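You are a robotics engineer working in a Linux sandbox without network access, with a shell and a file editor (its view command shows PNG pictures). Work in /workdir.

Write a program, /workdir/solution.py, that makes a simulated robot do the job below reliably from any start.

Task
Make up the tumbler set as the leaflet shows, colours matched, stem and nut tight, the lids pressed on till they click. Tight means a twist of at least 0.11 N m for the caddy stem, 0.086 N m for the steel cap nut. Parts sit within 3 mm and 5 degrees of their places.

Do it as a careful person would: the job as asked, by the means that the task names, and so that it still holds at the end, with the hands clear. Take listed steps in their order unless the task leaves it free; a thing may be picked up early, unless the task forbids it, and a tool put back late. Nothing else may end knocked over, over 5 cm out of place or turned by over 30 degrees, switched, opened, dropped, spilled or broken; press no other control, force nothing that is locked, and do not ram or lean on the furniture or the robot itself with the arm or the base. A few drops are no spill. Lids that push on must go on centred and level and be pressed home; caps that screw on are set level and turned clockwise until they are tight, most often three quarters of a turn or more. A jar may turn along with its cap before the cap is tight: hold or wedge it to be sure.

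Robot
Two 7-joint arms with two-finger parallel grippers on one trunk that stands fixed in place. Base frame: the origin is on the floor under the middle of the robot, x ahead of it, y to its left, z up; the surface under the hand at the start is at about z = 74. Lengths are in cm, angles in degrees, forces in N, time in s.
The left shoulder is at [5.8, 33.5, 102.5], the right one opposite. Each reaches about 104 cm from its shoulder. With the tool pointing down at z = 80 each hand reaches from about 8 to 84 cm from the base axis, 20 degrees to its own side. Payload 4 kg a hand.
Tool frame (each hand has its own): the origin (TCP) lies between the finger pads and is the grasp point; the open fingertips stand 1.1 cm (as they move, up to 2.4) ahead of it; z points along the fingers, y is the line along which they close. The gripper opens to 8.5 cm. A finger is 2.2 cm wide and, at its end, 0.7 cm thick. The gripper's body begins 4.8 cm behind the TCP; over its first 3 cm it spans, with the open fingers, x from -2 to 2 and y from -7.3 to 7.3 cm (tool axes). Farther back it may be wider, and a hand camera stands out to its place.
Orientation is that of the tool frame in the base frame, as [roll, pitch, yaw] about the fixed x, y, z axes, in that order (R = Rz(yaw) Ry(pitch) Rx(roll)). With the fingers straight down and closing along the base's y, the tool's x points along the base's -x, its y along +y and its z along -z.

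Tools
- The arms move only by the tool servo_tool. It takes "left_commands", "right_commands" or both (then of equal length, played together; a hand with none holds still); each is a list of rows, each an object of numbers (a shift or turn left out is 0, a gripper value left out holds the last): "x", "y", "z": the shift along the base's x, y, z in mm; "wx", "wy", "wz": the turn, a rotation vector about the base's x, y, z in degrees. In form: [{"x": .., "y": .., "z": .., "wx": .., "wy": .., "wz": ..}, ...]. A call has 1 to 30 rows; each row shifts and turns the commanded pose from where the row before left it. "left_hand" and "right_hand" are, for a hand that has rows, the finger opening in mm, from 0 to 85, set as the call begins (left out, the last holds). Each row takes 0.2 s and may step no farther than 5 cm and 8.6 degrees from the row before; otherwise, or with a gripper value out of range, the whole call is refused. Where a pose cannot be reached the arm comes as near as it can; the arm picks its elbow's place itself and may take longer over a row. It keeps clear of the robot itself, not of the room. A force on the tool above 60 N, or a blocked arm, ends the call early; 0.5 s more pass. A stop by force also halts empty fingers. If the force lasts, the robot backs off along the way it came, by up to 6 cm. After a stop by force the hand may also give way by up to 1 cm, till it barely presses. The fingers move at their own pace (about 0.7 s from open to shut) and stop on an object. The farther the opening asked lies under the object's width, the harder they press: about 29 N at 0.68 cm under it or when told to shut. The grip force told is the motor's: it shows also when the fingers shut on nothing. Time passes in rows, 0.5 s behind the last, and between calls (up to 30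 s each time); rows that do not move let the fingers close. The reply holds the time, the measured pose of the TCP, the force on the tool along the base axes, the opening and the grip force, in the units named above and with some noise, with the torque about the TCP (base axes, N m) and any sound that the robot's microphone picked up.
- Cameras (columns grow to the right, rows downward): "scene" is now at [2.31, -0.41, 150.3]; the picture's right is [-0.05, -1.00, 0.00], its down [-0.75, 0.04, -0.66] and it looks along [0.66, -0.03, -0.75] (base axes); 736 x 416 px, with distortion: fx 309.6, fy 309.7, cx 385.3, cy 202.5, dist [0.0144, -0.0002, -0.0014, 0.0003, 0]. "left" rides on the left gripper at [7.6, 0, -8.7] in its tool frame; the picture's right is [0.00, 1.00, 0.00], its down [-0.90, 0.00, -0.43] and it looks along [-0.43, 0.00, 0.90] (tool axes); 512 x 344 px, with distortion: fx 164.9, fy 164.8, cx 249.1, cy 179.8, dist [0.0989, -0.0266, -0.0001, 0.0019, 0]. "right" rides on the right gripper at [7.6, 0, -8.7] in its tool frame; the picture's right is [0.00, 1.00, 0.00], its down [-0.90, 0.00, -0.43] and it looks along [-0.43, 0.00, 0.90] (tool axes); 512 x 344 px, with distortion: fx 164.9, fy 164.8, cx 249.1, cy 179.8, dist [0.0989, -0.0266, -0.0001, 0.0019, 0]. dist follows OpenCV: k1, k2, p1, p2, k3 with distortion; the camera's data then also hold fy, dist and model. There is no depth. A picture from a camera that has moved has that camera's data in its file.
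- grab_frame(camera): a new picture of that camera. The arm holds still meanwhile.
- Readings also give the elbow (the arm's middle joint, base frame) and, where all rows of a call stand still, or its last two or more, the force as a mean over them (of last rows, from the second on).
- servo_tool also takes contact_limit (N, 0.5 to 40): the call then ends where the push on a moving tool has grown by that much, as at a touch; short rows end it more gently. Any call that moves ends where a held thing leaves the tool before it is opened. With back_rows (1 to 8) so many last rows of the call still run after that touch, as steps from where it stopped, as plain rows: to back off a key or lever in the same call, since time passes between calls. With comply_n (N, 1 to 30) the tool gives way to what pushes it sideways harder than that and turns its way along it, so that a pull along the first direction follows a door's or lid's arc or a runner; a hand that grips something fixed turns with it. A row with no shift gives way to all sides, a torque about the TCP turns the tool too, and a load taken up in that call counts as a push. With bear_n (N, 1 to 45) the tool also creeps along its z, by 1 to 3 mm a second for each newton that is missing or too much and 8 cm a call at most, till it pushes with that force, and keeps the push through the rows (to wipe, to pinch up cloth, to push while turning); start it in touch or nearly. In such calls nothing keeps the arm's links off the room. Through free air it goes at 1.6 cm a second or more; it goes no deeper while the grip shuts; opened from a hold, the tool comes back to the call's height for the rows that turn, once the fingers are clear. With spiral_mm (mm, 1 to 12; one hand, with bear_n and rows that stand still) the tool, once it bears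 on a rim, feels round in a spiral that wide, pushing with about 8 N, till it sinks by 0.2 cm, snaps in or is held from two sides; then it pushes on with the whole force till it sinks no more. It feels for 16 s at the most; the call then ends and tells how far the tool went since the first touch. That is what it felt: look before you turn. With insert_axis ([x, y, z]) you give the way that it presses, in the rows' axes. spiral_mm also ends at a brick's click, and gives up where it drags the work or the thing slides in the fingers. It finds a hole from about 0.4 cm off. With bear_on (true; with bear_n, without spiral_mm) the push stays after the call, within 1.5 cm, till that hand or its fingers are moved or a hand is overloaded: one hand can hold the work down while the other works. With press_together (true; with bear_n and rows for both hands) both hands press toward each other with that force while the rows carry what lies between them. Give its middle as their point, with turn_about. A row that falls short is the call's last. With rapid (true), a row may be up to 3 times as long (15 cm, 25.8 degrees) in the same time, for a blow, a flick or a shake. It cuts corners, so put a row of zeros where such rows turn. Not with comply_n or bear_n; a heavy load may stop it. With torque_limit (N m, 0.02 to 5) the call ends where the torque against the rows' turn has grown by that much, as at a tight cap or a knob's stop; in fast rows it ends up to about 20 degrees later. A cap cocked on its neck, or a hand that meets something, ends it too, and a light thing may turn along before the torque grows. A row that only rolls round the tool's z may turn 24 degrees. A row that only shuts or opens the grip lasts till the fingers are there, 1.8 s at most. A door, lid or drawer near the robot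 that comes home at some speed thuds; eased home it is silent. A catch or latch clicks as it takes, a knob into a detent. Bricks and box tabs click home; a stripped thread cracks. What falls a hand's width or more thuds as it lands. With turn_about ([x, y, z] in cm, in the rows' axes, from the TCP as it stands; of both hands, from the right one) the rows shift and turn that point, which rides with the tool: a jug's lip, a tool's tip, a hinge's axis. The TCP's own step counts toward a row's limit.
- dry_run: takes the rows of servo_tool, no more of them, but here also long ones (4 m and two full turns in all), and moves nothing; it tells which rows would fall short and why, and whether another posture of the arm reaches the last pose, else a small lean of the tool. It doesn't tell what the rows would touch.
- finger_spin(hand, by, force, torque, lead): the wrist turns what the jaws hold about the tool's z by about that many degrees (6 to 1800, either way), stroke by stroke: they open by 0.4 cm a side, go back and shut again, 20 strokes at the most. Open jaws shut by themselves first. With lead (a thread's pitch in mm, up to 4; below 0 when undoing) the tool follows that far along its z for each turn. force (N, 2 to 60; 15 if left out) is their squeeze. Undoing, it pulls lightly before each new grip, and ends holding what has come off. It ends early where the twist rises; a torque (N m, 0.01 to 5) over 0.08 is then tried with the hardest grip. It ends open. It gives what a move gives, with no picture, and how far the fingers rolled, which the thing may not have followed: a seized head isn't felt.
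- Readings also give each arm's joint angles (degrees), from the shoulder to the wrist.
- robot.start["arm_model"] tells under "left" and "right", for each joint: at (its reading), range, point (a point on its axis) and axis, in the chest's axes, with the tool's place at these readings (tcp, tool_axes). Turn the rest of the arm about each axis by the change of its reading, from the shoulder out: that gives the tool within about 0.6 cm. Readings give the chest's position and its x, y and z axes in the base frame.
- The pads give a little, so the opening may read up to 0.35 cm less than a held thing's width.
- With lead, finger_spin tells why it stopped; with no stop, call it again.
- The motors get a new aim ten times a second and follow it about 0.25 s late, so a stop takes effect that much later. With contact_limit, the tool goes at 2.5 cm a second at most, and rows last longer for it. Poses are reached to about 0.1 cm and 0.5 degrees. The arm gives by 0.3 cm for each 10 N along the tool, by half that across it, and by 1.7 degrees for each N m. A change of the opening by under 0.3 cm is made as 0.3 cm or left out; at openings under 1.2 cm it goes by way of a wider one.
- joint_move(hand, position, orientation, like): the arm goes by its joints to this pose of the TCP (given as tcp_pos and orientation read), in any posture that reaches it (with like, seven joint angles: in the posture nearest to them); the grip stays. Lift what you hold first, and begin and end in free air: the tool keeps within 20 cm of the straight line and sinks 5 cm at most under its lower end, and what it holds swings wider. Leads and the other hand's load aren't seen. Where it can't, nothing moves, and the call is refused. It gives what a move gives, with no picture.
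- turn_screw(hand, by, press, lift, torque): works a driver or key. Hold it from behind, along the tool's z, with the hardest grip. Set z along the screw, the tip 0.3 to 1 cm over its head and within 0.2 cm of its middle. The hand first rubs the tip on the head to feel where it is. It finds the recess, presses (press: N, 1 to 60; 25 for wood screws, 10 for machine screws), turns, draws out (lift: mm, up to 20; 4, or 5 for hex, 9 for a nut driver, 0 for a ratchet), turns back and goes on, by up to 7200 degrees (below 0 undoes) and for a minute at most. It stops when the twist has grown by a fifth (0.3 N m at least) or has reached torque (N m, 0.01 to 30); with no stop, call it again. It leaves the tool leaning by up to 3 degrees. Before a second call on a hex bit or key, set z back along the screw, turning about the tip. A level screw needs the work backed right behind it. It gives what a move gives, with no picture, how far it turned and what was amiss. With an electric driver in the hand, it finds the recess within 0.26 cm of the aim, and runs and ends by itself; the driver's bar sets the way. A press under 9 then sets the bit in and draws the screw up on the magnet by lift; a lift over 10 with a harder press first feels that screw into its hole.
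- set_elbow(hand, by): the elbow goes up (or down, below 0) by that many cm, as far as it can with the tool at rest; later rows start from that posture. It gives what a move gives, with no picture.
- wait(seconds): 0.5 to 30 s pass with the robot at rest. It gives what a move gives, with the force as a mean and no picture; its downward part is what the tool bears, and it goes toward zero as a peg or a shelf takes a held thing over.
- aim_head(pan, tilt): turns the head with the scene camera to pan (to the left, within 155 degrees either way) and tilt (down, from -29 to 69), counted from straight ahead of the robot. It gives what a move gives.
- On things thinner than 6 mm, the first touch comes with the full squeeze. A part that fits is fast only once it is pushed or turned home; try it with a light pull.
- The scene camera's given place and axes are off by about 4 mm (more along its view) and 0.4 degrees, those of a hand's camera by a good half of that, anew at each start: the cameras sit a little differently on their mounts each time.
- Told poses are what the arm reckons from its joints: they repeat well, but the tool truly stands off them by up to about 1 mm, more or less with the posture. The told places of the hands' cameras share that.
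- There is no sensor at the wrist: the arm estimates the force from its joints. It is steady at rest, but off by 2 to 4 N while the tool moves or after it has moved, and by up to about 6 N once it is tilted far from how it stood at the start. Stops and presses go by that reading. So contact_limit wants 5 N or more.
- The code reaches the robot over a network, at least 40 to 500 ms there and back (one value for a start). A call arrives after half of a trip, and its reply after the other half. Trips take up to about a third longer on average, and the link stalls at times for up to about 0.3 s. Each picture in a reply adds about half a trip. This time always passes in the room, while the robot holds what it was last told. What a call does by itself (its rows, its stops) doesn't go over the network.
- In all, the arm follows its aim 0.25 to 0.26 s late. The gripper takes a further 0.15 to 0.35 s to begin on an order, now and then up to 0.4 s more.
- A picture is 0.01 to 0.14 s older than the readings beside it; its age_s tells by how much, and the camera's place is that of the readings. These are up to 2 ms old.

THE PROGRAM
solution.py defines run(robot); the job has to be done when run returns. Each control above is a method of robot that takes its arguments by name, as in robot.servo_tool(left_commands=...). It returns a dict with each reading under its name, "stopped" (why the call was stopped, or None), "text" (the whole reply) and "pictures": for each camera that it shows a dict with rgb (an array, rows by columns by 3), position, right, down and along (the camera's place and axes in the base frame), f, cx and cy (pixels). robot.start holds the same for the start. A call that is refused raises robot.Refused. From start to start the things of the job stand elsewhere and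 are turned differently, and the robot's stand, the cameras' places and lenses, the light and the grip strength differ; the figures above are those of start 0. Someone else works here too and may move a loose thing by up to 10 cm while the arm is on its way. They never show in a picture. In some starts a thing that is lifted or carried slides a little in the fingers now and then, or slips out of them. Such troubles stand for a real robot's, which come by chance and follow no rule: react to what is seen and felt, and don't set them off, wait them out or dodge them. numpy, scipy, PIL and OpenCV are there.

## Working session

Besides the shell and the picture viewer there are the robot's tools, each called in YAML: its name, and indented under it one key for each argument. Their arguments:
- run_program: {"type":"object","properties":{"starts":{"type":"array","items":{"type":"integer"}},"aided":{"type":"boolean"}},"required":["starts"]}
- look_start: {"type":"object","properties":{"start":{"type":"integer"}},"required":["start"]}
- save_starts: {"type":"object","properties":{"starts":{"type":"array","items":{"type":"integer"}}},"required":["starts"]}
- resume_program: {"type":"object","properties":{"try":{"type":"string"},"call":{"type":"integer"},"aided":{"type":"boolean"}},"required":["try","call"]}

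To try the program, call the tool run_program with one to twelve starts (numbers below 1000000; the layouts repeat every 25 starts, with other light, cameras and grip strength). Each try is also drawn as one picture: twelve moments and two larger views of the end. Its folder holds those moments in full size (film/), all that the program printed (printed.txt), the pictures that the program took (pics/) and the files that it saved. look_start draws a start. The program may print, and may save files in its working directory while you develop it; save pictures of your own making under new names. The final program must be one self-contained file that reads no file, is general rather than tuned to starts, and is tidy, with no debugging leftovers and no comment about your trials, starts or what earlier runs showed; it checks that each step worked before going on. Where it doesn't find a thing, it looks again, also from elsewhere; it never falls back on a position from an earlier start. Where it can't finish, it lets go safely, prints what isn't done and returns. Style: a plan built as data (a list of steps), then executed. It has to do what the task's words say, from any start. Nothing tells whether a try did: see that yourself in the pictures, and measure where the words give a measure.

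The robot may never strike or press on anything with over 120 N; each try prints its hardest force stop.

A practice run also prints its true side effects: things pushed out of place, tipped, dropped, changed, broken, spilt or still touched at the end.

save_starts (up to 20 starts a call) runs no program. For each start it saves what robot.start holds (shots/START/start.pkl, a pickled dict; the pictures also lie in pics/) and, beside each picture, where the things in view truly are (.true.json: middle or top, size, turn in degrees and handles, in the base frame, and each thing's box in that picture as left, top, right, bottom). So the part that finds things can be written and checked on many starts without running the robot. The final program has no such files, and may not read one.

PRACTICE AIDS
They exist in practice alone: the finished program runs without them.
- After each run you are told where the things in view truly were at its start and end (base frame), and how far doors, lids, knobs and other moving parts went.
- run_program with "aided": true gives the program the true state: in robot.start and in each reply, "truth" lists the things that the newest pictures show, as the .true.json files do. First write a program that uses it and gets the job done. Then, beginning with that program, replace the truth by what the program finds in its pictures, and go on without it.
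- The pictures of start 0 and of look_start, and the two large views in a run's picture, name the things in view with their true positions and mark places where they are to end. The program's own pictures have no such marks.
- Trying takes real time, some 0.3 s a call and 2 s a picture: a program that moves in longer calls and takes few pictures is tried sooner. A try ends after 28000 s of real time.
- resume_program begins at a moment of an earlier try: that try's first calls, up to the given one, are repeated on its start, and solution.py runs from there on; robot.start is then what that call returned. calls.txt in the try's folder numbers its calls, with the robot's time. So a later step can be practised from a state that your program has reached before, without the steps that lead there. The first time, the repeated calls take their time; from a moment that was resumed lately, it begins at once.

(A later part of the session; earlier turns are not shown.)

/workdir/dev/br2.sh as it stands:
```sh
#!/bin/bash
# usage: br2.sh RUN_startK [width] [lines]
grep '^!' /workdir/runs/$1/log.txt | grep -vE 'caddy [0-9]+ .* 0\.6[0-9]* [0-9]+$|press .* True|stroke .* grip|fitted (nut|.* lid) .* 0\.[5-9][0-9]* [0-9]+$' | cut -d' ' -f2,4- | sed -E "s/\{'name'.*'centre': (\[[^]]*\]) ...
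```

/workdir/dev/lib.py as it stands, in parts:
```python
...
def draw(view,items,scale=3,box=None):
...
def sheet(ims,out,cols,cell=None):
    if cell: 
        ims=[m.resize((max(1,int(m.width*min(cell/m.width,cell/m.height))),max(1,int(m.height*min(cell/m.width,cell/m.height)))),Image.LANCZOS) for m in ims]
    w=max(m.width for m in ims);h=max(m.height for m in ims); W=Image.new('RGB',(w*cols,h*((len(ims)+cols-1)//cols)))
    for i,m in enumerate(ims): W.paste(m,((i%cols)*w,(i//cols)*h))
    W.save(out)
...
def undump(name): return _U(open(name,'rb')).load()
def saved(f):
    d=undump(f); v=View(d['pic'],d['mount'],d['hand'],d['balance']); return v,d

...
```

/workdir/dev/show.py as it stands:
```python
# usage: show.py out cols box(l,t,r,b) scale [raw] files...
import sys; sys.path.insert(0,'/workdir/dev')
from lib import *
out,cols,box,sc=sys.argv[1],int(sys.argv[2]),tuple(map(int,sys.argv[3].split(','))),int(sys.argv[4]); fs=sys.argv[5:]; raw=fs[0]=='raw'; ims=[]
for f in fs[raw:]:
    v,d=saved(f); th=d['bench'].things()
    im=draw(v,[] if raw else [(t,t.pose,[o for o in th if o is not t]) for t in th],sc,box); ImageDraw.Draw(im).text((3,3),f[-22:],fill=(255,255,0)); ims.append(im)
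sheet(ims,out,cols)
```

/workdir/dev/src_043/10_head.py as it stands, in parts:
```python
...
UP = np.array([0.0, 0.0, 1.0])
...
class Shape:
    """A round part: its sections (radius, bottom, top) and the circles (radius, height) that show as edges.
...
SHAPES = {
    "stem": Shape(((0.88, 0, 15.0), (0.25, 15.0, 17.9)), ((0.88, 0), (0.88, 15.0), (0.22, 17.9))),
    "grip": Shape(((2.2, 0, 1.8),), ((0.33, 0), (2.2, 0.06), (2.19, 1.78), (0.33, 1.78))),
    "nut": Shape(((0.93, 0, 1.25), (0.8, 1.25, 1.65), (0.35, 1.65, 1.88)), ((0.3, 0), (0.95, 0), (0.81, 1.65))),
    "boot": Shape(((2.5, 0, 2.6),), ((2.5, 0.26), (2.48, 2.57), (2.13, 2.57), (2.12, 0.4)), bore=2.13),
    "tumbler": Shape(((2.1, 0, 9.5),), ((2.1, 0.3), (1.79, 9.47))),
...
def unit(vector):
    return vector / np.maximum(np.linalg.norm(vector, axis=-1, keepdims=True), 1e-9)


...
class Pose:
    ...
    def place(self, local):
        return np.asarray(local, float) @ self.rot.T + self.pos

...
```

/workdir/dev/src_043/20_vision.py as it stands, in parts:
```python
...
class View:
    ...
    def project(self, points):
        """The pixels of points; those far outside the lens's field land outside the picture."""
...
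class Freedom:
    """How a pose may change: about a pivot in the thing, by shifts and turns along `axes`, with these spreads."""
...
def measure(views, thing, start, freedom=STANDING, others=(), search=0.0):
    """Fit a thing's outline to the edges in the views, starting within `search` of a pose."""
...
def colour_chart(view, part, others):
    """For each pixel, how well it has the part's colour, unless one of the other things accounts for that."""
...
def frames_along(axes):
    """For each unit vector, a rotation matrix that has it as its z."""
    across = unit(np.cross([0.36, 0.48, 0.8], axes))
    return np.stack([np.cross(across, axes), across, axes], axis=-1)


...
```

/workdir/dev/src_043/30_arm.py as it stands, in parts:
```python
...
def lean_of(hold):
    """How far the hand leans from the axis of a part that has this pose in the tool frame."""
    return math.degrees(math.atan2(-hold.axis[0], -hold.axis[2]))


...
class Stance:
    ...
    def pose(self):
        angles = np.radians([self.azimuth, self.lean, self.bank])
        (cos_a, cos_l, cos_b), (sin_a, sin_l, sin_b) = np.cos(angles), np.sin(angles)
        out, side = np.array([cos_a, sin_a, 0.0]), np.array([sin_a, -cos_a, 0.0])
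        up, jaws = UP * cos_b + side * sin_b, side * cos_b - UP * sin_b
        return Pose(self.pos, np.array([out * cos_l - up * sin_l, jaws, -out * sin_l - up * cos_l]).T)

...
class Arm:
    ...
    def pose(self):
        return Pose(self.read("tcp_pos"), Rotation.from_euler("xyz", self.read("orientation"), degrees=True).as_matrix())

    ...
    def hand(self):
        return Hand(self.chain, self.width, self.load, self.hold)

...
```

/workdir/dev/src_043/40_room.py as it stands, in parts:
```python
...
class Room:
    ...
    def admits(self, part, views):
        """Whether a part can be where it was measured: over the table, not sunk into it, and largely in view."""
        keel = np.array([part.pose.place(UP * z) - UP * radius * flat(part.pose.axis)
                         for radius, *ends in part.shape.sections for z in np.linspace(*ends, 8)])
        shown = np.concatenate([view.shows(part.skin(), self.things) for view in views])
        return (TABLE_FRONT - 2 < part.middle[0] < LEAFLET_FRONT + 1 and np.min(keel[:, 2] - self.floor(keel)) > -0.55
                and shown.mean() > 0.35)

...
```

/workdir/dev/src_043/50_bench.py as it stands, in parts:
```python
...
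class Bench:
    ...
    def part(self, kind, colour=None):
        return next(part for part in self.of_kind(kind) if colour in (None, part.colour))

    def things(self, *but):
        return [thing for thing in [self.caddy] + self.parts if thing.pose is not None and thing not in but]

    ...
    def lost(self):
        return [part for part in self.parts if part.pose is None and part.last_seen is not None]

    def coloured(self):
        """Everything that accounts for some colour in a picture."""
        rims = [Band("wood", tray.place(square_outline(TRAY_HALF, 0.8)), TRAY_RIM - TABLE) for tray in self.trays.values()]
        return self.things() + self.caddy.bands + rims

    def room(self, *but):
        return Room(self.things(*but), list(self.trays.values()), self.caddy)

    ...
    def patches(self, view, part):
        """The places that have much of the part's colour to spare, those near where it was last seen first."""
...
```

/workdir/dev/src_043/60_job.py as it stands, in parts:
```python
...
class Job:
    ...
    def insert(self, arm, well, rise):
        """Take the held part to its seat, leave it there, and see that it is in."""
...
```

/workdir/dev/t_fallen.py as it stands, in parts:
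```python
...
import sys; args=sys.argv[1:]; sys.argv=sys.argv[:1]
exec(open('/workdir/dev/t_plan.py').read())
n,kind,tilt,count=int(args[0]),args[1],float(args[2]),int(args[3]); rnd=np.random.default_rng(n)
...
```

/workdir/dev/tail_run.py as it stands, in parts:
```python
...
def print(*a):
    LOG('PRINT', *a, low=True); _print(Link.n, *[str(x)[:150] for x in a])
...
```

View /tmp/a.png

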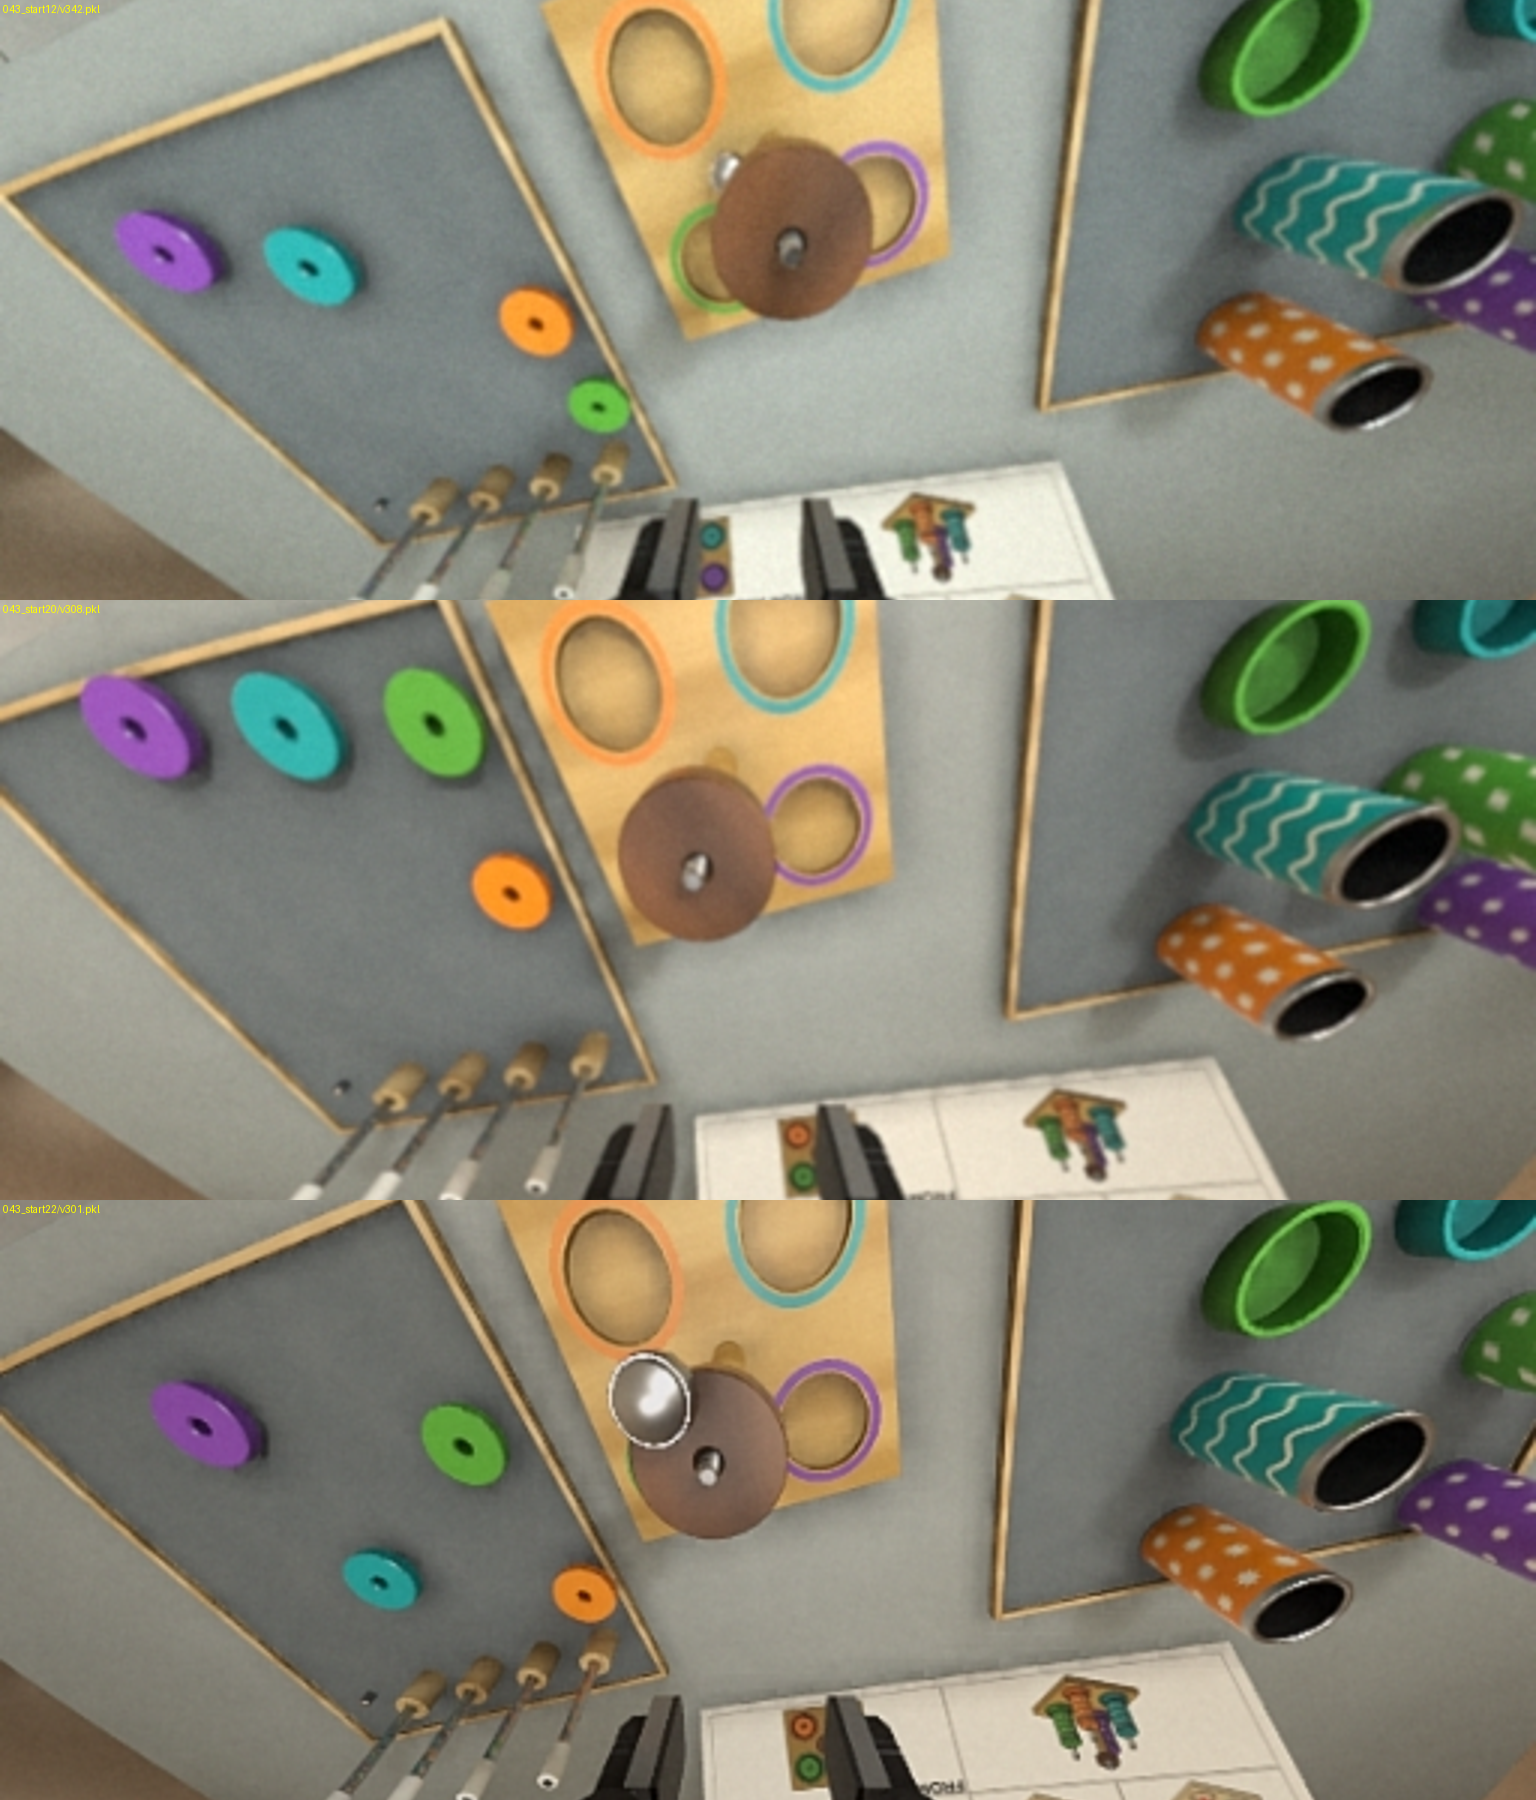

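```bash
cd /workdir/runs; grep -l "slipped out of the fingers" */log.txt | while read f; do echo "== $f"; grep -B1 "slipped out of the fingers" $f | grep -v '^--' | sed 's/  */ /g' | cut -c1-170; done 2>/dev/null | head -90
```

```text
== 035_start3/log.txt
! 492 801 . servo r [69.27, 10.94, 85.93] F [-0.5, 0.8, 0.4] w 0.57 1.8 heard: thud|stopped in row 10 (right hand): the held thing left the tool; the commanded pose is no
! 492 801 PRINT put the far right boot in: the green boot slipped out of the fingers
! 661 1137 . servo l [56.25, 30.06, 85.99] F [0.9, 2.4, 1.9] w 1.1 1.9 stopped in row 5 (left hand): the held thing left the tool; the commanded pose is now the measured 
! 661 1137 PRINT put the far right tumbler in: the green tumbler slipped out of the fingers
== 035_start6/log.txt
! 693 1090 . servo l [64.2, 17.84, 88.45] F [0.7, 4.7, -0.9] w 2.11 1.6 stopped in row 4 (left hand): the held thing left the tool; the commanded pose is now the measured
! 693 1090 PRINT put the near left tumbler in: the teal tumbler slipped out of the fingers
== 035_start8/log.txt
! 561 859 . servo l [71.48, 13.49, 92.99] F [-0.5, -1.3, 1.0] w 0.0 24.6 heard: thud|stopped in row 12 (left hand): the held thing left the tool; the commanded pose is no
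! 561 859 PRINT put the far left tumbler in: the purple tumbler slipped out of the fingers
== 036_start1/log.txt
! 180 374 . servo l [57.85, 18.68, 81.67] F [2.3, -1.6, 1.1] w 0.0 20.4 stopped in row 16 (left hand): the held thing left the tool; the commanded pose is now the measure
! 180 374 PRINT put the far right boot in: the green boot slipped out of the fingers
! 347 715 . servo l [54.34, 6.88, 81.53] F [2.1, 0.8, -0.3] w 0.72 1.7 stopped in row 9 (left hand): the held thing left the tool; the commanded pose is now the measured 
! 347 715 PRINT put the near left boot in: the teal boot slipped out of the fingers
== 037_start11/log.txt
 61 118 . servo r [57.76, 0.03, 93.62] F [0.6, -0.5, 9.3] w 0.57 34.0 
! 61 118 PRINT set the stem on its stud: the stem slipped out of the fingers
== 037_start13/log.txt
! 553 840 . servo l [75.85, 33.78, 92.1] F [0.1, -0.1, -2.0] w 1.29 2.3 stopped in row 4 (left hand): the held thing left the tool; the commanded pose is now the measured
! 553 840 PRINT put the far left tumbler in: the purple tumbler slipped out of the fingers
== 037_start3/log.txt
! 683 1171 . servo l [76.03, 25.24, 87.56] F [0.4, -0.8, -1.1] w 3.08 0.1 stopped in row 9 (left hand): the held thing left the tool; the commanded pose is now the measur
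! 683 1171 PRINT put the near right tumbler in: the orange tumbler slipped out of the fingers
== 037_start4/log.txt
! 654 1091 . servo r [52.24, 10.18, 93.72] F [0.1, -0.8, 0.0] w 0.0 16.4 stopped in row 5 (right hand): the held thing left the tool; the commanded pose is now the measur
! 654 1091 PRINT put the far right tumbler in: the green tumbler slipped out of the fingers
== 037_start9/log.txt
! 247 412 . servo r [65.45, -25.08, 82.18] F [0.8, -0.8, -0.2] w 0.0 21.5 stopped in row 4 (right hand): the held thing left the tool; the commanded pose is now the measu
! 247 412 PRINT set the cap nut on: the nut slipped out of the fingers
== 039_start1/log.txt
! 331 610 . servo r [68.19, -22.4, 81.16] F [0.8, 0.0, -0.2] w 0.0 20.9 stopped in row 9 (right hand): the held thing left the tool; the commanded pose is now the measure
! 331 610 drop trouble the nut slipped out of the fingers
== 039_start22/log.txt
! 668 1414 . servo r [58.67, -26.5, 81.38] F [0.9, 1.0, 0.4] w 3.24 0.1 stopped in row 9 (right hand): the held thing left the tool; the commanded pose is now the measure
! 668 1414 PRINT put the near right straw in: the green lid slipped out of the fingers
! 698 1477 . servo r [53.91, 9.93, 79.01] F [-0.4, 1.0, 1.0] w 2.92 1.1 stopped in row 30 (right hand): the held thing left the tool; the commanded pose is now the measur
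! 698 1477 PRINT put the near right straw in: the green lid slipped out of the fingers
== 040_start11/log.txt
! 339 580 . servo r [62.44, -19.13, 84.29] F [0.3, -1.9, 0.3] w 0.0 28.9 stopped in row 4 (right hand): the held thing left the tool; the commanded pose is now the measur
! 339 580 drop trouble the nut slipped out of the fingers
== 040_start22/log.txt
! 122 254 . servo r [64.1, -4.94, 92.76] F [0.8, 0.2, 1.4] w 0.0 20.1 stopped in row 4 (right hand): the held thing left the tool; the commanded pose is now the measured 
! 122 254 PRINT set the stem on its stud: the stem slipped out of the fingers
! 197 431 . servo l [73.47, -6.06, 79.59] F [-0.3, 0.3, -2.5] w 0.0 19.7 stopped in row 7 (left hand): the held thing left the tool; the commanded pose is now the measure
! 197 431 PRINT set the stem on its stud: the stem slipped out of the fingers
== 043_start11/log.txt
! 1011 1717 . servo r [63.16, -20.16, 99.02] F [0.4, -0.6, 0.2] w 0.0 25.8 heard: thud|stopped in row 8 (right hand): the held thing left the tool; the commanded pose is 
! 1011 1717 PRINT put the near left straw in: the straw slipped out of the fingers
```

```bash
cd /workdir/runs; for f in 04[0-3]_*/log.txt; do grep -E 'DROP nut|study nut' $f | sed 's/  */ /g' | awk -v f=${f%/*} '/DROP/{print f, $0; n=0} /study/{ if ($(NF-2)>0.6 && n<1) {print "     ", $0; n++}}' ; done | cut -c1-130 | head -70
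```

```text
040_start12 ! 358 631 DROP nut flat [ 55.6 -12.02 79.05] 4 4.1
040_start20 ! 361 742 DROP nut side [ 64.79 -36.85 77.55] 45 1.7
040_start21 ! 365 693 DROP nut flat [ 66.81 -19.73 81.34] 7 5.8
040_start22 ! 480 954 DROP nut rim [61.59 3.9 81.23] 6 6.3
041_start0 ! 95 166 DROP nut caddy [50.74 -1.54 89.36] 6 12.3
041_start1 ! 73 140 DROP nut flat [ 62.53 -17.88 85.87] 4 10.4
041_start10 ! 74 124 DROP nut caddy [57.87 4.56 91.46] 7 14.3
041_start13 ! 72 125 DROP nut rim [58.34 13.27 85.86] 2 11.0
041_start14 ! 132 269 DROP nut flat [ 64.39 -13.67 84.45] 8 8.3
041_start2 ! 98 195 DROP nut caddy [ 63.74 -11.82 90.19] 4 13.2
041_start3 ! 73 138 DROP nut flat [54.9 -7.17 81.53] 1 5.5
041_start5 ! 74 138 DROP nut rim [59.71 13.74 81.95] 2 7.1
041_start6 ! 76 130 DROP nut flat [ 54.28 -33.68 87.17] 3 11.6
041_start7 ! 88 161 DROP nut rim [55.73 3.17 81.13] 4 6.2
041_start8 ! 76 133 DROP nut flat [63.43 3.15 85.72] 2 10.9
043_start12 ! 338 598 DROP nut [58.49 -3.14 96.25] 21/24
      ! 375 672 study nut [ 75.6 -20. 75.25] [ 75.55 -18.15 75.6 ] [ 0.42 0.02 -0.91] 0.73 26 3
043_start14 ! 244 454 DROP nut [ 72.06 -20.36 83.52] 7/19
      ! 299 574 study nut [ 54.4 -49.2 75.25] [ 53.94 -48.41 75.54] [-0. -0. 1.] 0.79 121 3
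043_start20 ! 294 565 DROP nut [59.16 -7.97 96.39] 17/20
      ! 333 650 study nut [ 72.8 -24. 75.25] [ 73.97 -22.08 75.54] [ 0. -0. 1.] 0.64 14 3
043_start21 ! 256 448 DROP nut [ 64.86 -16.18 97.26] 7/18
      ! 270 478 study nut [ 64.8 -16.8 75.25] [ 65.04 -16.87 75.54] [-0. -0. 1.] 0.74 121 3
043_start22 ! 279 484 DROP nut [ 57.34 -11.22 97.02] 15/18
      ! 315 542 study nut [ 72.8 -27.2 75.25] [ 74.32 -25.5 75.53] [-0.27 0.96 0. ] 0.72 64 3
```

```bash
cd /workdir/runs; export OMP_NUM_THREADS=1; cat > /tmp/c1.py <<'E'
import sys; sys.path.insert(0,'/workdir/dev')
from lib import *
ims=[]
for f in sys.argv[2:]:
    v,d=saved(f); b=d['bench']; part=next((p for p in b.parts if p.kind==sys.argv[1] and p.pose is None),None)
    ch=colour_chart(v,part,b.coloured())
    im=v.image*0.6; im[...,0]+=ch*150
    im=Image.fromarray(np.clip(im,0,255).astype(np.uint8)).resize((1024,688),Image.BICUBIC); dr=ImageDraw.Draw(im)
    pl=list(islice(b.patches(v,part),8)); print(f,part.last_seen,[p[:2].round(1).tolist() for p in pl])
    for i,p in enumerate(pl):
        u=v.project(p)*2; dr.text(tuple(u+6),str(i),fill=(255,255,0))
    ims.append(im.crop((0,0,1024,520)))
sheet(ims,'/tmp/a.png',2)
E
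python /tmp/c1.py nut 043_start12/v342.pkl 043_start20/v308.pkl 043_start22/v301.pkl 043_start12/v362.pkl 2>&1 | tail -5; ls 043_start12 | grep '^v3[56]'; grep -A12 'straw slipped' 043_start11/log.txt | grep -E 'route|study' | cut -c1-140;  ls 043_start11 | grep '^v10[12]'
```

```text
    d=undump(f); v=View(d['pic'],d['mount'],d['hand'],d['balance']); return v,d
  File "/workdir/dev/lib.py", line 44, in undump
    def undump(name): return _U(open(name,'rb')).load()
                                ~~~~^^^^^^^^^^^
FileNotFoundError: [Errno 2] No such file or directory: '043_start12/v362.pkl'
v350.pkl
v354.pkl
v361.pkl
v365.pkl
v368.pkl
  1011 1717 route right [[63, -20, 99, 144, 10, 0], [63, -20, 100, 165, 12, 0]]
  1014 1720 route right [[63, -20, 100, 165, 12, 0], [50, -13, 92, 210, 15, 0]]
  1018 1726 route right [[50, -13, 92, -150, 15, 0], [54, -11, 92, -285, 0, 0]]
  1022 1734 route right [[54, -11, 92, 75, 0, 0], [58, -13, 92, -30, 15, 0]]
v1014.pkl
v1018.pkl
v102.pkl
v1022.pkl
v1025.pkl
v1029.pkl
```

```bash
cd /workdir/runs; export OMP_NUM_THREADS=1; python /tmp/c1.py nut 043_start12/v342.pkl 043_start20/v308.pkl 043_start22/v301.pkl 043_start12/v365.pkl 2>&1 | tail -5;  python ../dev/show.py /tmp/b.png 2 0,0,512,300 2 raw 043_start11/v1014.pkl 043_start11/v1018.pkl 043_start11/v1022.pkl 043_start11/v1025.pkl; bash ../dev/br2.sh 043_start11 150 200 | awk '/straw slipped/{f=1} f' | head -20
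```

```text
043_start12/v342.pkl [58.49 -3.14 96.25] [[66.4, -16.4]]
043_start20/v308.pkl None [[74.8, -19.6], [72.8, -24.0], [74.8, -31.2], [76.0, -26.4], [63.6, 26.4]]
043_start22/v301.pkl None [[72.8, -27.2], [76.0, -23.2], [57.6, -16.4], [76.4, -29.2], [65.6, 16.4], [57.6, -23.6], [76.8, -34.8], [72.0, -22.8]]
043_start12/v365.pkl [58.49 -3.14 96.25] [[74.4, -25.2], [75.6, -20.0], [58.4, -2.0]]
1011  near left straw in: the straw slipped out of the fingers
1025 study straw [54. -10.8 75.25] [57.41 -13.7 75.2 ] [-0.74 0.67 0. ] 0.49 369 3
1036 study straw [57.41 -13.7 75.25] [57.62 -13.48 75.57] [-0.76 0.65 -0.02] 0.65 340 3
1036 truth [62.5, 4.6, 83.2] 0
1036 truth [62.6, -4.3, 83.2] 0
1036 truth [53.6, -4.4, 83.2] 1
1036 truth [57.5, -13.5, 75.5] 90
1047 study straw [61.6 -17.6 75.25] [55.41 -11.7 74.41] [-0.75 0.66 0.01] 0.53 304 3
1059 study straw [55.41 -11.7 75.25] [57.2 -13.56 74.44] [-0.7 0.67 0.23] 0.54 369 3
1059 truth [62.5, 4.6, 83.2] 0
1059 truth [62.6, -4.3, 83.2] 0
1059 truth [53.6, -4.4, 83.2] 1
1059 truth [57.5, -13.5, 75.5] 90
1082 study straw [44.8 -16.8 75.25] [55.49 -11.55 74.6 ] [-0.75 0.66 0. ] 0.54 321 3
1095 study straw [55.49 -11.55 75.25] [57.49 -13.67 75.2 ] [-0.74 0.68 0. ] 0.55 377 3
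1095 truth [62.5, 4.6, 83.2] 0
1095 truth [62.6, -4.3, 83.2] 0
1095 truth [53.6, -4.4, 83.2] 1
1095 truth [57.5, -13.5, 75.5] 90
1095  near left straw in: the straw is not to be found
```

View /tmp/a.png

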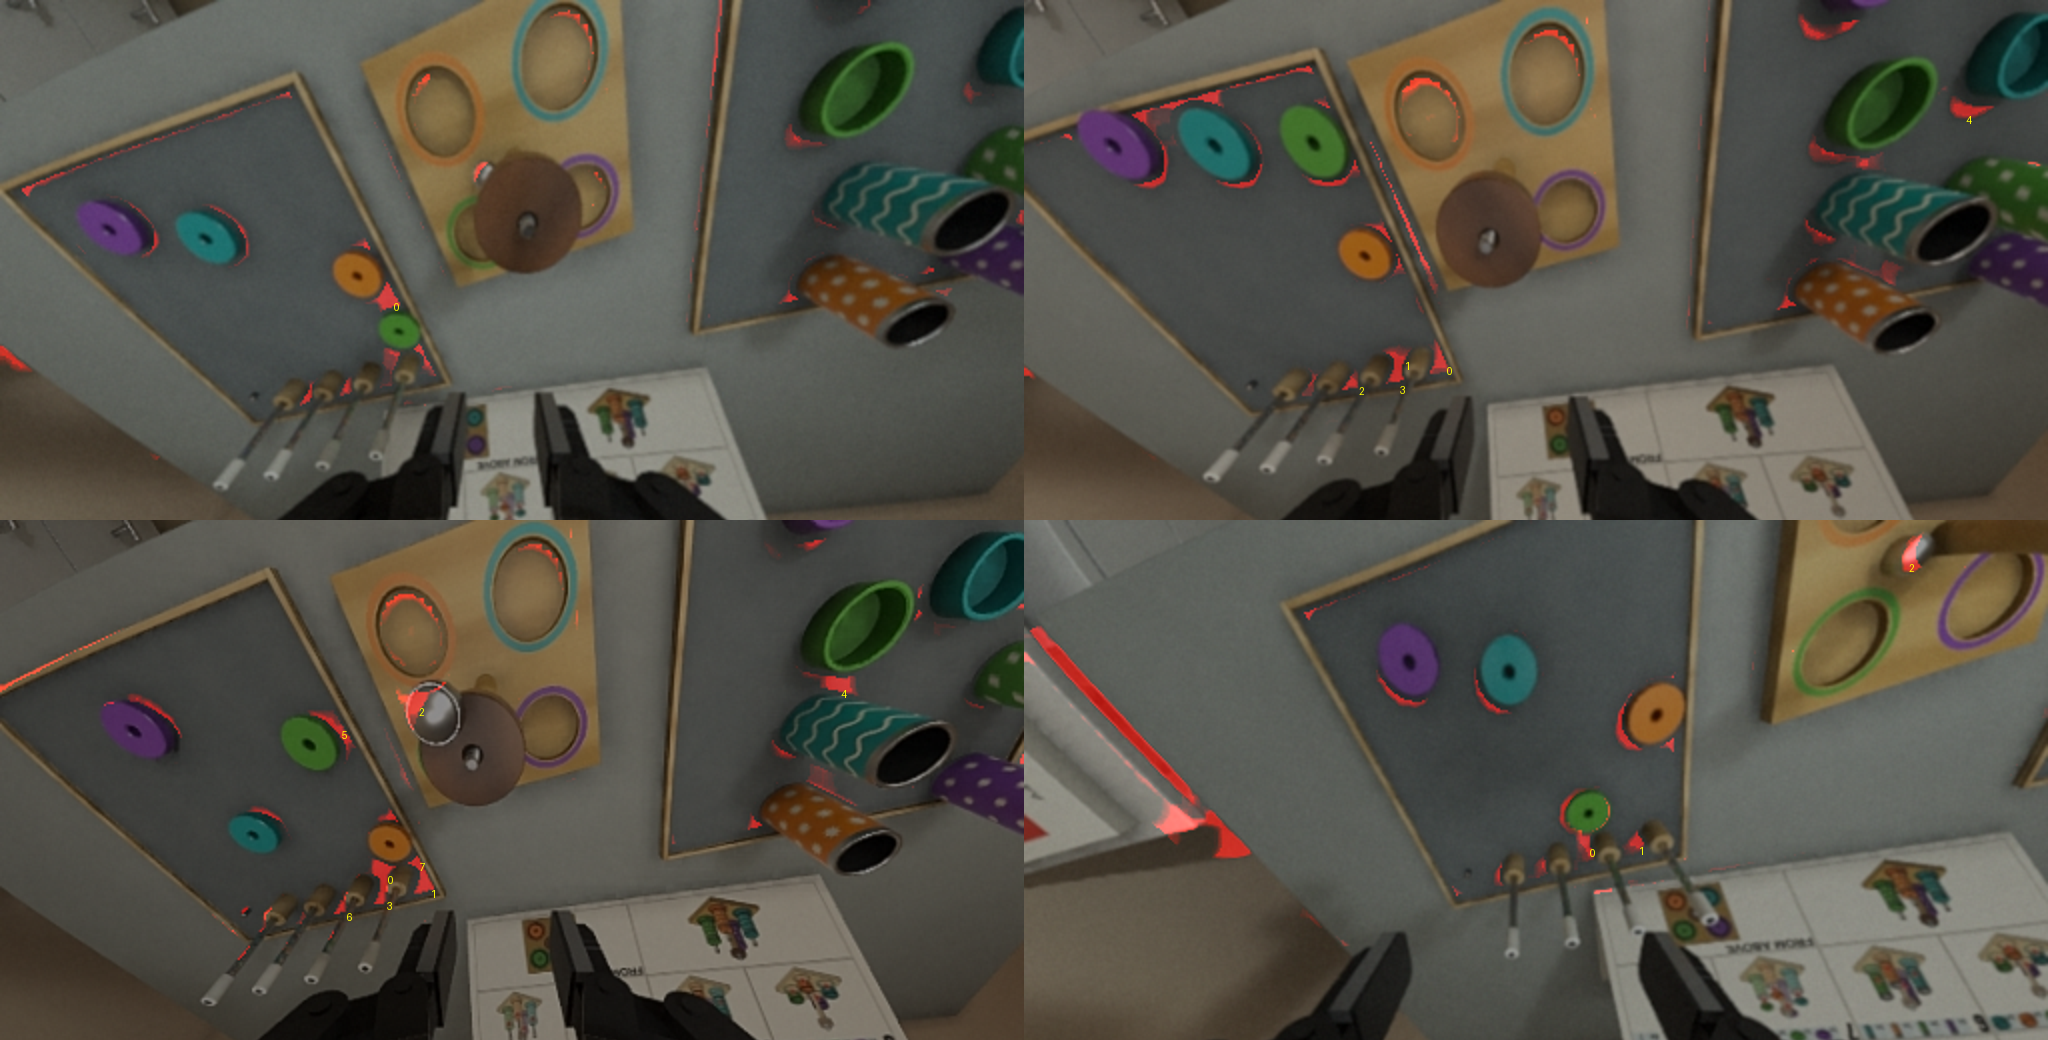

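View /tmp/b.png

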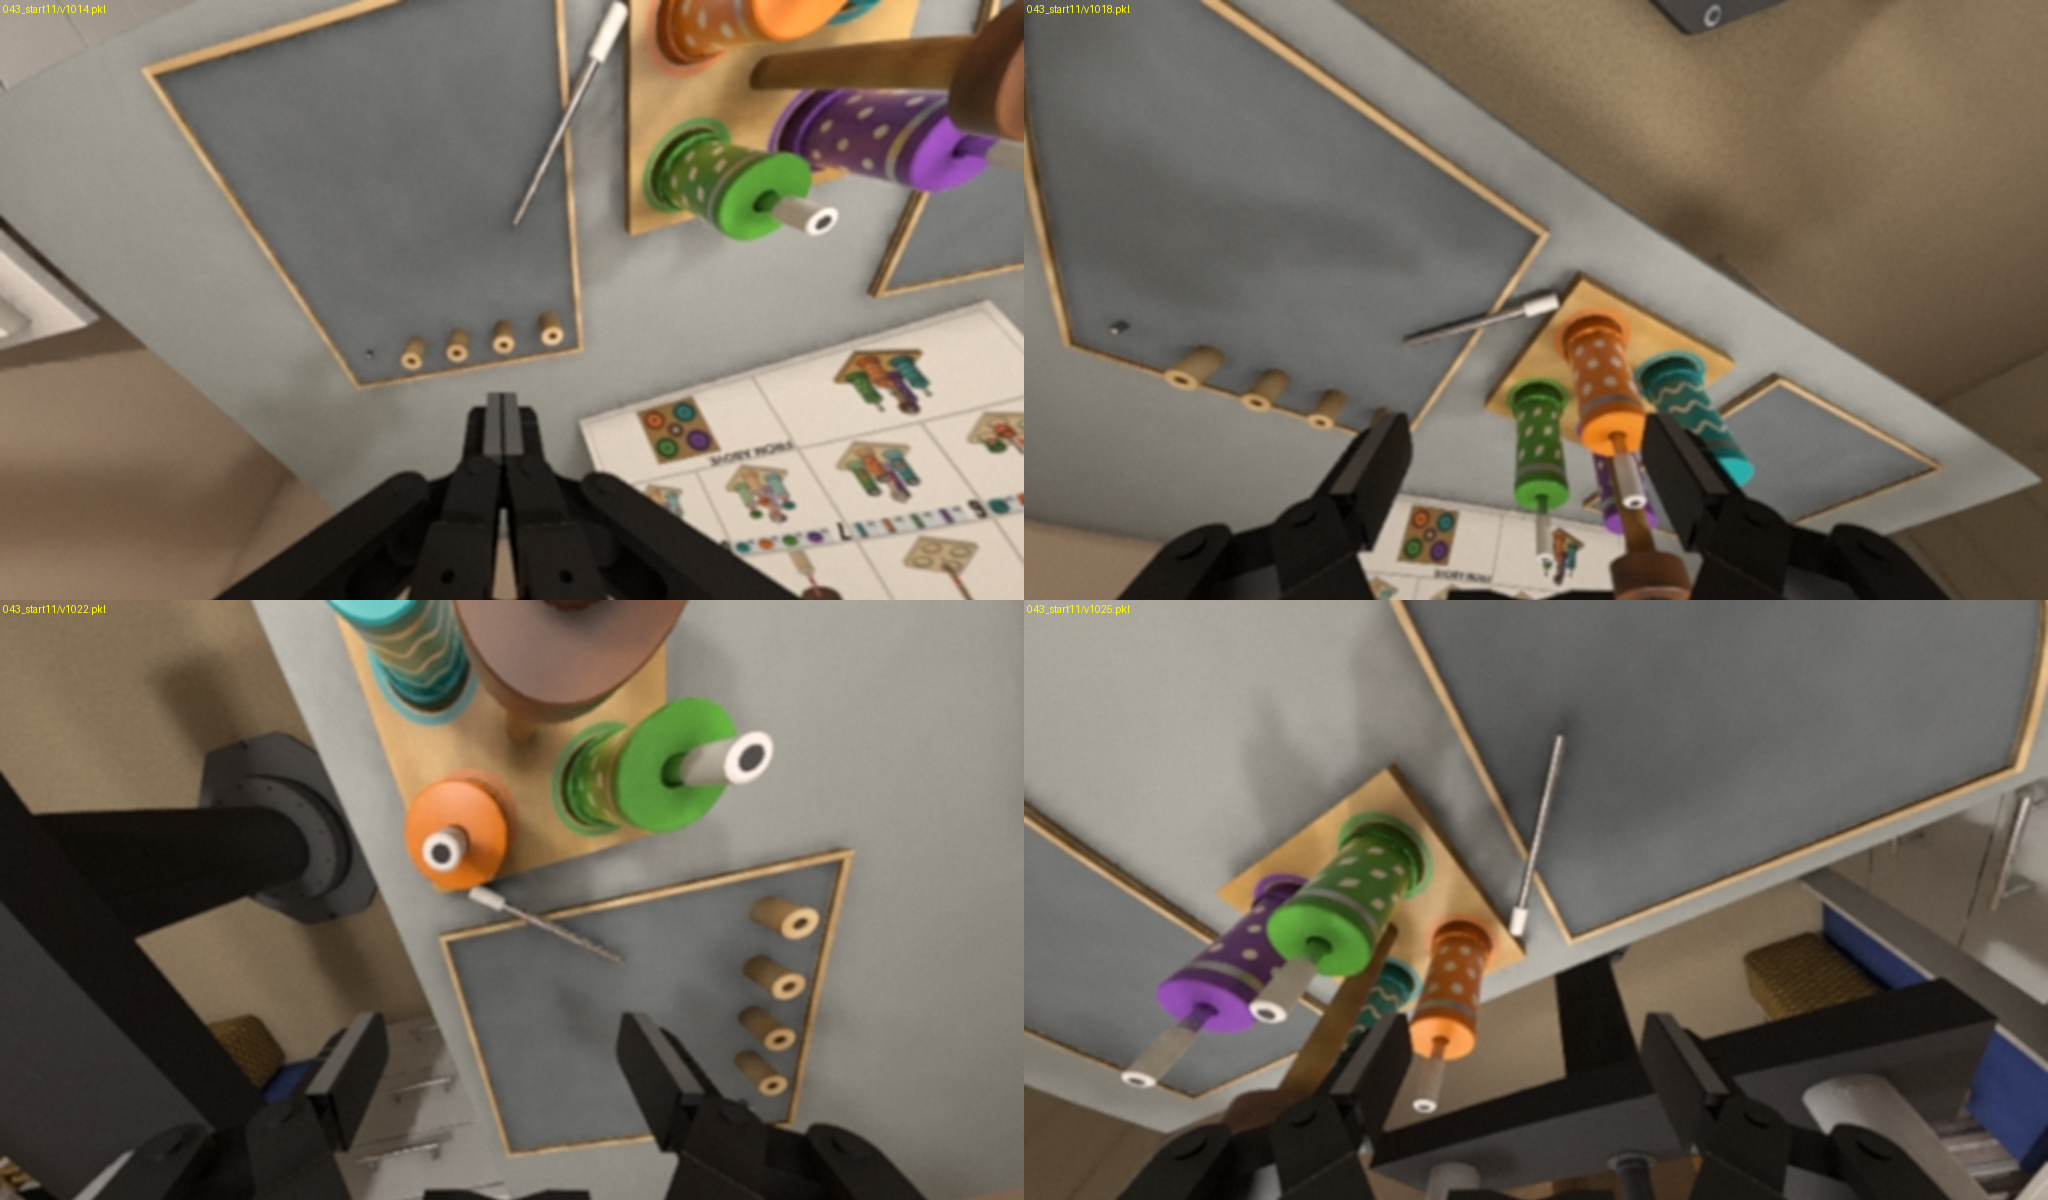

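```bash
cd /workdir/runs; export OMP_NUM_THREADS=1; cat > /tmp/s1.py <<'E'
import sys; sys.path.insert(0,'/workdir/dev')
from lib import *
import lib
fs=['043_start11/v%d.pkl'%n for n in (1029,1033,1036)]
import os; print([f for f in sorted(os.listdir('043_start11')) if f.startswith('v10')])
vs=[saved(f)[0] for f in fs if os.path.exists(f)]; d=saved(fs[-1])[1]; b=d['bench']; part=b.lost()[0]
ax=unit(np.array([-0.76,0.65,-0.02])); p0=Pose(np.array([57.62,-13.48,75.57])-7.1*ax,frames_along(ax))
for r in (0.25,0.28,0.31,0.34,0.37,0.4):
  for rt in (0.55,0.6,0.65):
    SHAPES['straw']=Shape(((r,0,11.6),(rt,11.6,14.2)),((r,0),(rt,11.6),(rt,14.2),(0.3,14.2)))
    f=measure(vs,part,p0,Freedom((.5,.5,.5,3,3,.001),p0.rot,UP*7.1),b.things())
    print(r,rt,round(f.support,2),f.pose.place(UP*7.1),f.pose.axis)
SHAPES['straw']=Shape(((.4,0,11.6),(.6,11.6,14.2)),((.4,0),(.6,11.6),(.6,14.2),(0.3,14.2)))
f=measure(vs,part,p0,Freedom((.5,.5,.5,3,3,.001),p0.rot,UP*7.1),b.things())
print(b.room().admits(replace(part,pose=f.pose),vs))
sheet([draw(v,[(part,f.pose,b.things())],6,'auto') for v in vs],'/tmp/a.png',3)
for t in d['truth']:
    if 'straw' in t['name']: print(t)
E
python /tmp/s1.py
```

```text
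['v1002.pkl', 'v1009.pkl', 'v1014.pkl', 'v1018.pkl', 'v102.pkl', 'v1022.pkl', 'v1025.pkl', 'v1029.pkl', 'v1032.pkl', 'v1036.pkl', 'v1040.pkl', 'v1043.pkl', 'v1047.pkl', 'v1052.pkl', 'v1055.pkl', 'v1059.pkl', 'v1065.pkl', 'v1069.pkl', 'v1074.pkl', 'v1078.pkl', 'v1082.pkl', 'v1088.pkl', 'v109.pkl', 'v1091.pkl', 'v1095.pkl', 'v1099.pkl']
0.25 0.55 0.91 [ 57.54 -13.55  75.51] [-0.75  0.66 -0.  ]
0.25 0.6 0.91 [ 57.55 -13.54  75.49] [-0.75  0.66 -0.01]
0.25 0.65 0.85 [ 57.55 -13.54  75.46] [-0.75  0.66 -0.01]
0.28 0.55 0.78 [ 57.56 -13.53  75.46] [-0.76  0.65  0.  ]
0.28 0.6 0.75 [ 57.56 -13.53  75.44] [-0.76  0.65 -0.  ]
0.28 0.65 0.68 [ 57.56 -13.53  75.4 ] [-0.76  0.65 -0.01]
0.31 0.55 0.77 [ 57.58 -13.5   75.42] [-0.76  0.65  0.01]
0.31 0.6 0.77 [ 57.58 -13.49  75.38] [-0.76  0.65  0.  ]
0.31 0.65 0.72 [ 57.59 -13.49  75.33] [-0.76  0.65 -0.01]
0.34 0.55 0.71 [ 57.6  -13.47  75.42] [-0.76  0.65  0.  ]
0.34 0.6 0.7 [ 57.61 -13.46  75.38] [-0.76  0.65 -0.  ]
0.34 0.65 0.7 [ 57.61 -13.46  75.34] [-0.76  0.65 -0.01]
0.37 0.55 0.75 [ 57.62 -13.45  75.46] [-0.76  0.65 -0.  ]
0.37 0.6 0.69 [ 57.62 -13.45  75.42] [-0.76  0.65 -0.01]
0.37 0.65 0.7 [ 57.63 -13.44  75.44] [-0.76  0.65 -0.01]
0.4 0.55 0.74 [ 57.63 -13.44  75.5 ] [-0.76  0.65 -0.01]
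0.4 0.6 0.72 [ 57.64 -13.43  75.48] [-0.76  0.65 -0.01]
0.4 0.65 0.7 [ 57.65 -13.42  75.49] [-0.76  0.65 -0.01]
False
{'name': 'steel straw', 'centre': [62.5, 4.6, 83.2], 'size': [1.2, 1.2, 14.2], 'yaw': -173.0, 'tilt': 0, 'foot_top_z': [76.1, 90.3]}
{'name': 'steel straw', 'centre': [62.6, -4.3, 83.2], 'size': [1.2, 1.2, 14.2], 'yaw': -89.0, 'tilt': 0, 'foot_top_z': [76.1, 90.3]}
{'name': 'steel straw', 'centre': [53.6, -4.4, 83.2], 'size': [1.2, 1.2, 14.2], 'yaw': -47.0, 'tilt': 1, 'foot_top_z': [76.1, 90.3]}
{'name': 'steel straw', 'centre': [57.5, -13.5, 75.5], 'size': [1.2, 1.2, 14.2], 'yaw': 49.0, 'tilt': 90, 'foot_top_z': [74.8, 76.2]}
```

```bash
cd /workdir/runs; export OMP_NUM_THREADS=1; cat > /tmp/s2.py <<'E'
import sys; sys.path.insert(0,'/workdir/dev')
from lib import *
import os
rs=(0.18,0.21,0.24,0.27,0.3,0.34,0.4)
def sh(r): SHAPES['straw']=Shape(((r,0,11.6),(.58,11.6,14.2)),((r,0),(.58,11.6),(.58,14.2),(0.3,14.2)))
fs=['043_start11/v%d.pkl'%n for n in (1029,1032,1036)]
vs=[saved(f)[0] for f in fs]; d=saved(fs[-1])[1]; b=d['bench']; part=b.lost()[0]
ax=unit(np.array([-0.76,0.65,-0.02])); p0=Pose(np.array([57.62,-13.48,75.57])-7.1*ax,frames_along(ax)); o=[]
for r in rs:
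    sh(r); f=measure(vs,part,p0,Freedom((.5,.5,.5,3,3,.001),p0.rot,UP*7.1),b.things()); o.append(round(f.support,2))
print('lying',o)
ims=[]
for run in ('043_start11','043_start14','043_start19'):
  fs=sorted(glob.glob(run+'/v*.pkl'),key=lambda f:int(f.split('/v')[1][:-4]))[-45:]; k=0
  for f in fs:
    d=undump(f)
    if d['load'] is not None and d['load'].kind=='straw' and k<4:
        v,d=saved(f); part=d['load']; o=[]; k+=1
        across=v.hand[0].rot[:,1]; axes=np.array([np.cross(across,part.pose.axis),across,part.pose.axis]).T
        for r in rs:
            sh(r); ft=measure([v],part,part.pose,Freedom((.1,.03,.1,.3,1,.001),axes,UP*12.5),d['bench'].things(part,d['bench'].caddy)); o.append((round(ft.support,2)))
        print(f,o,ft.points,round(lean_of(d['hold'])))
        if k<3: sh(.25); ims.append(draw(v,[(part,part.pose,[])],6,'auto'))
sheet(ims,'/tmp/a.png',6)
E
python /tmp/s2.py
```

```text
lying [0.84, 0.86, 0.85, 0.83, 0.72, 0.66, 0.66]
043_start14/v949.pkl [0.42, 0.49, 0.47, 0.43, 0.43, 0.54, 0.79] 58 10
043_start14/v953.pkl [0.21, 0.24, 0.49, 0.57, 0.67, 0.88, 0.9] 90 10
043_start14/v973.pkl [0.26, 0.29, 0.51, 0.63, 0.61, 0.75, 0.8] 56 20
043_start14/v977.pkl [0.28, 0.52, 0.67, 0.63, 0.53, 0.77, 0.91] 88 20
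043_start19/v1046.pkl [0.62, 0.46, 0.38, 0.36, 0.36, 0.46, 0.61] 56 40
043_start19/v1051.pkl [0.57, 0.62, 0.76, 0.83, 0.55, 0.53, 0.65] 88 40
043_start19/v1055.pkl [0.51, 0.53, 0.73, 0.74, 0.52, 0.55, 0.68] 88 39
043_start19/v1076.pkl [0.11, 0.34, 0.46, 0.5, 0.7, 0.8, 0.68] 56 20
```

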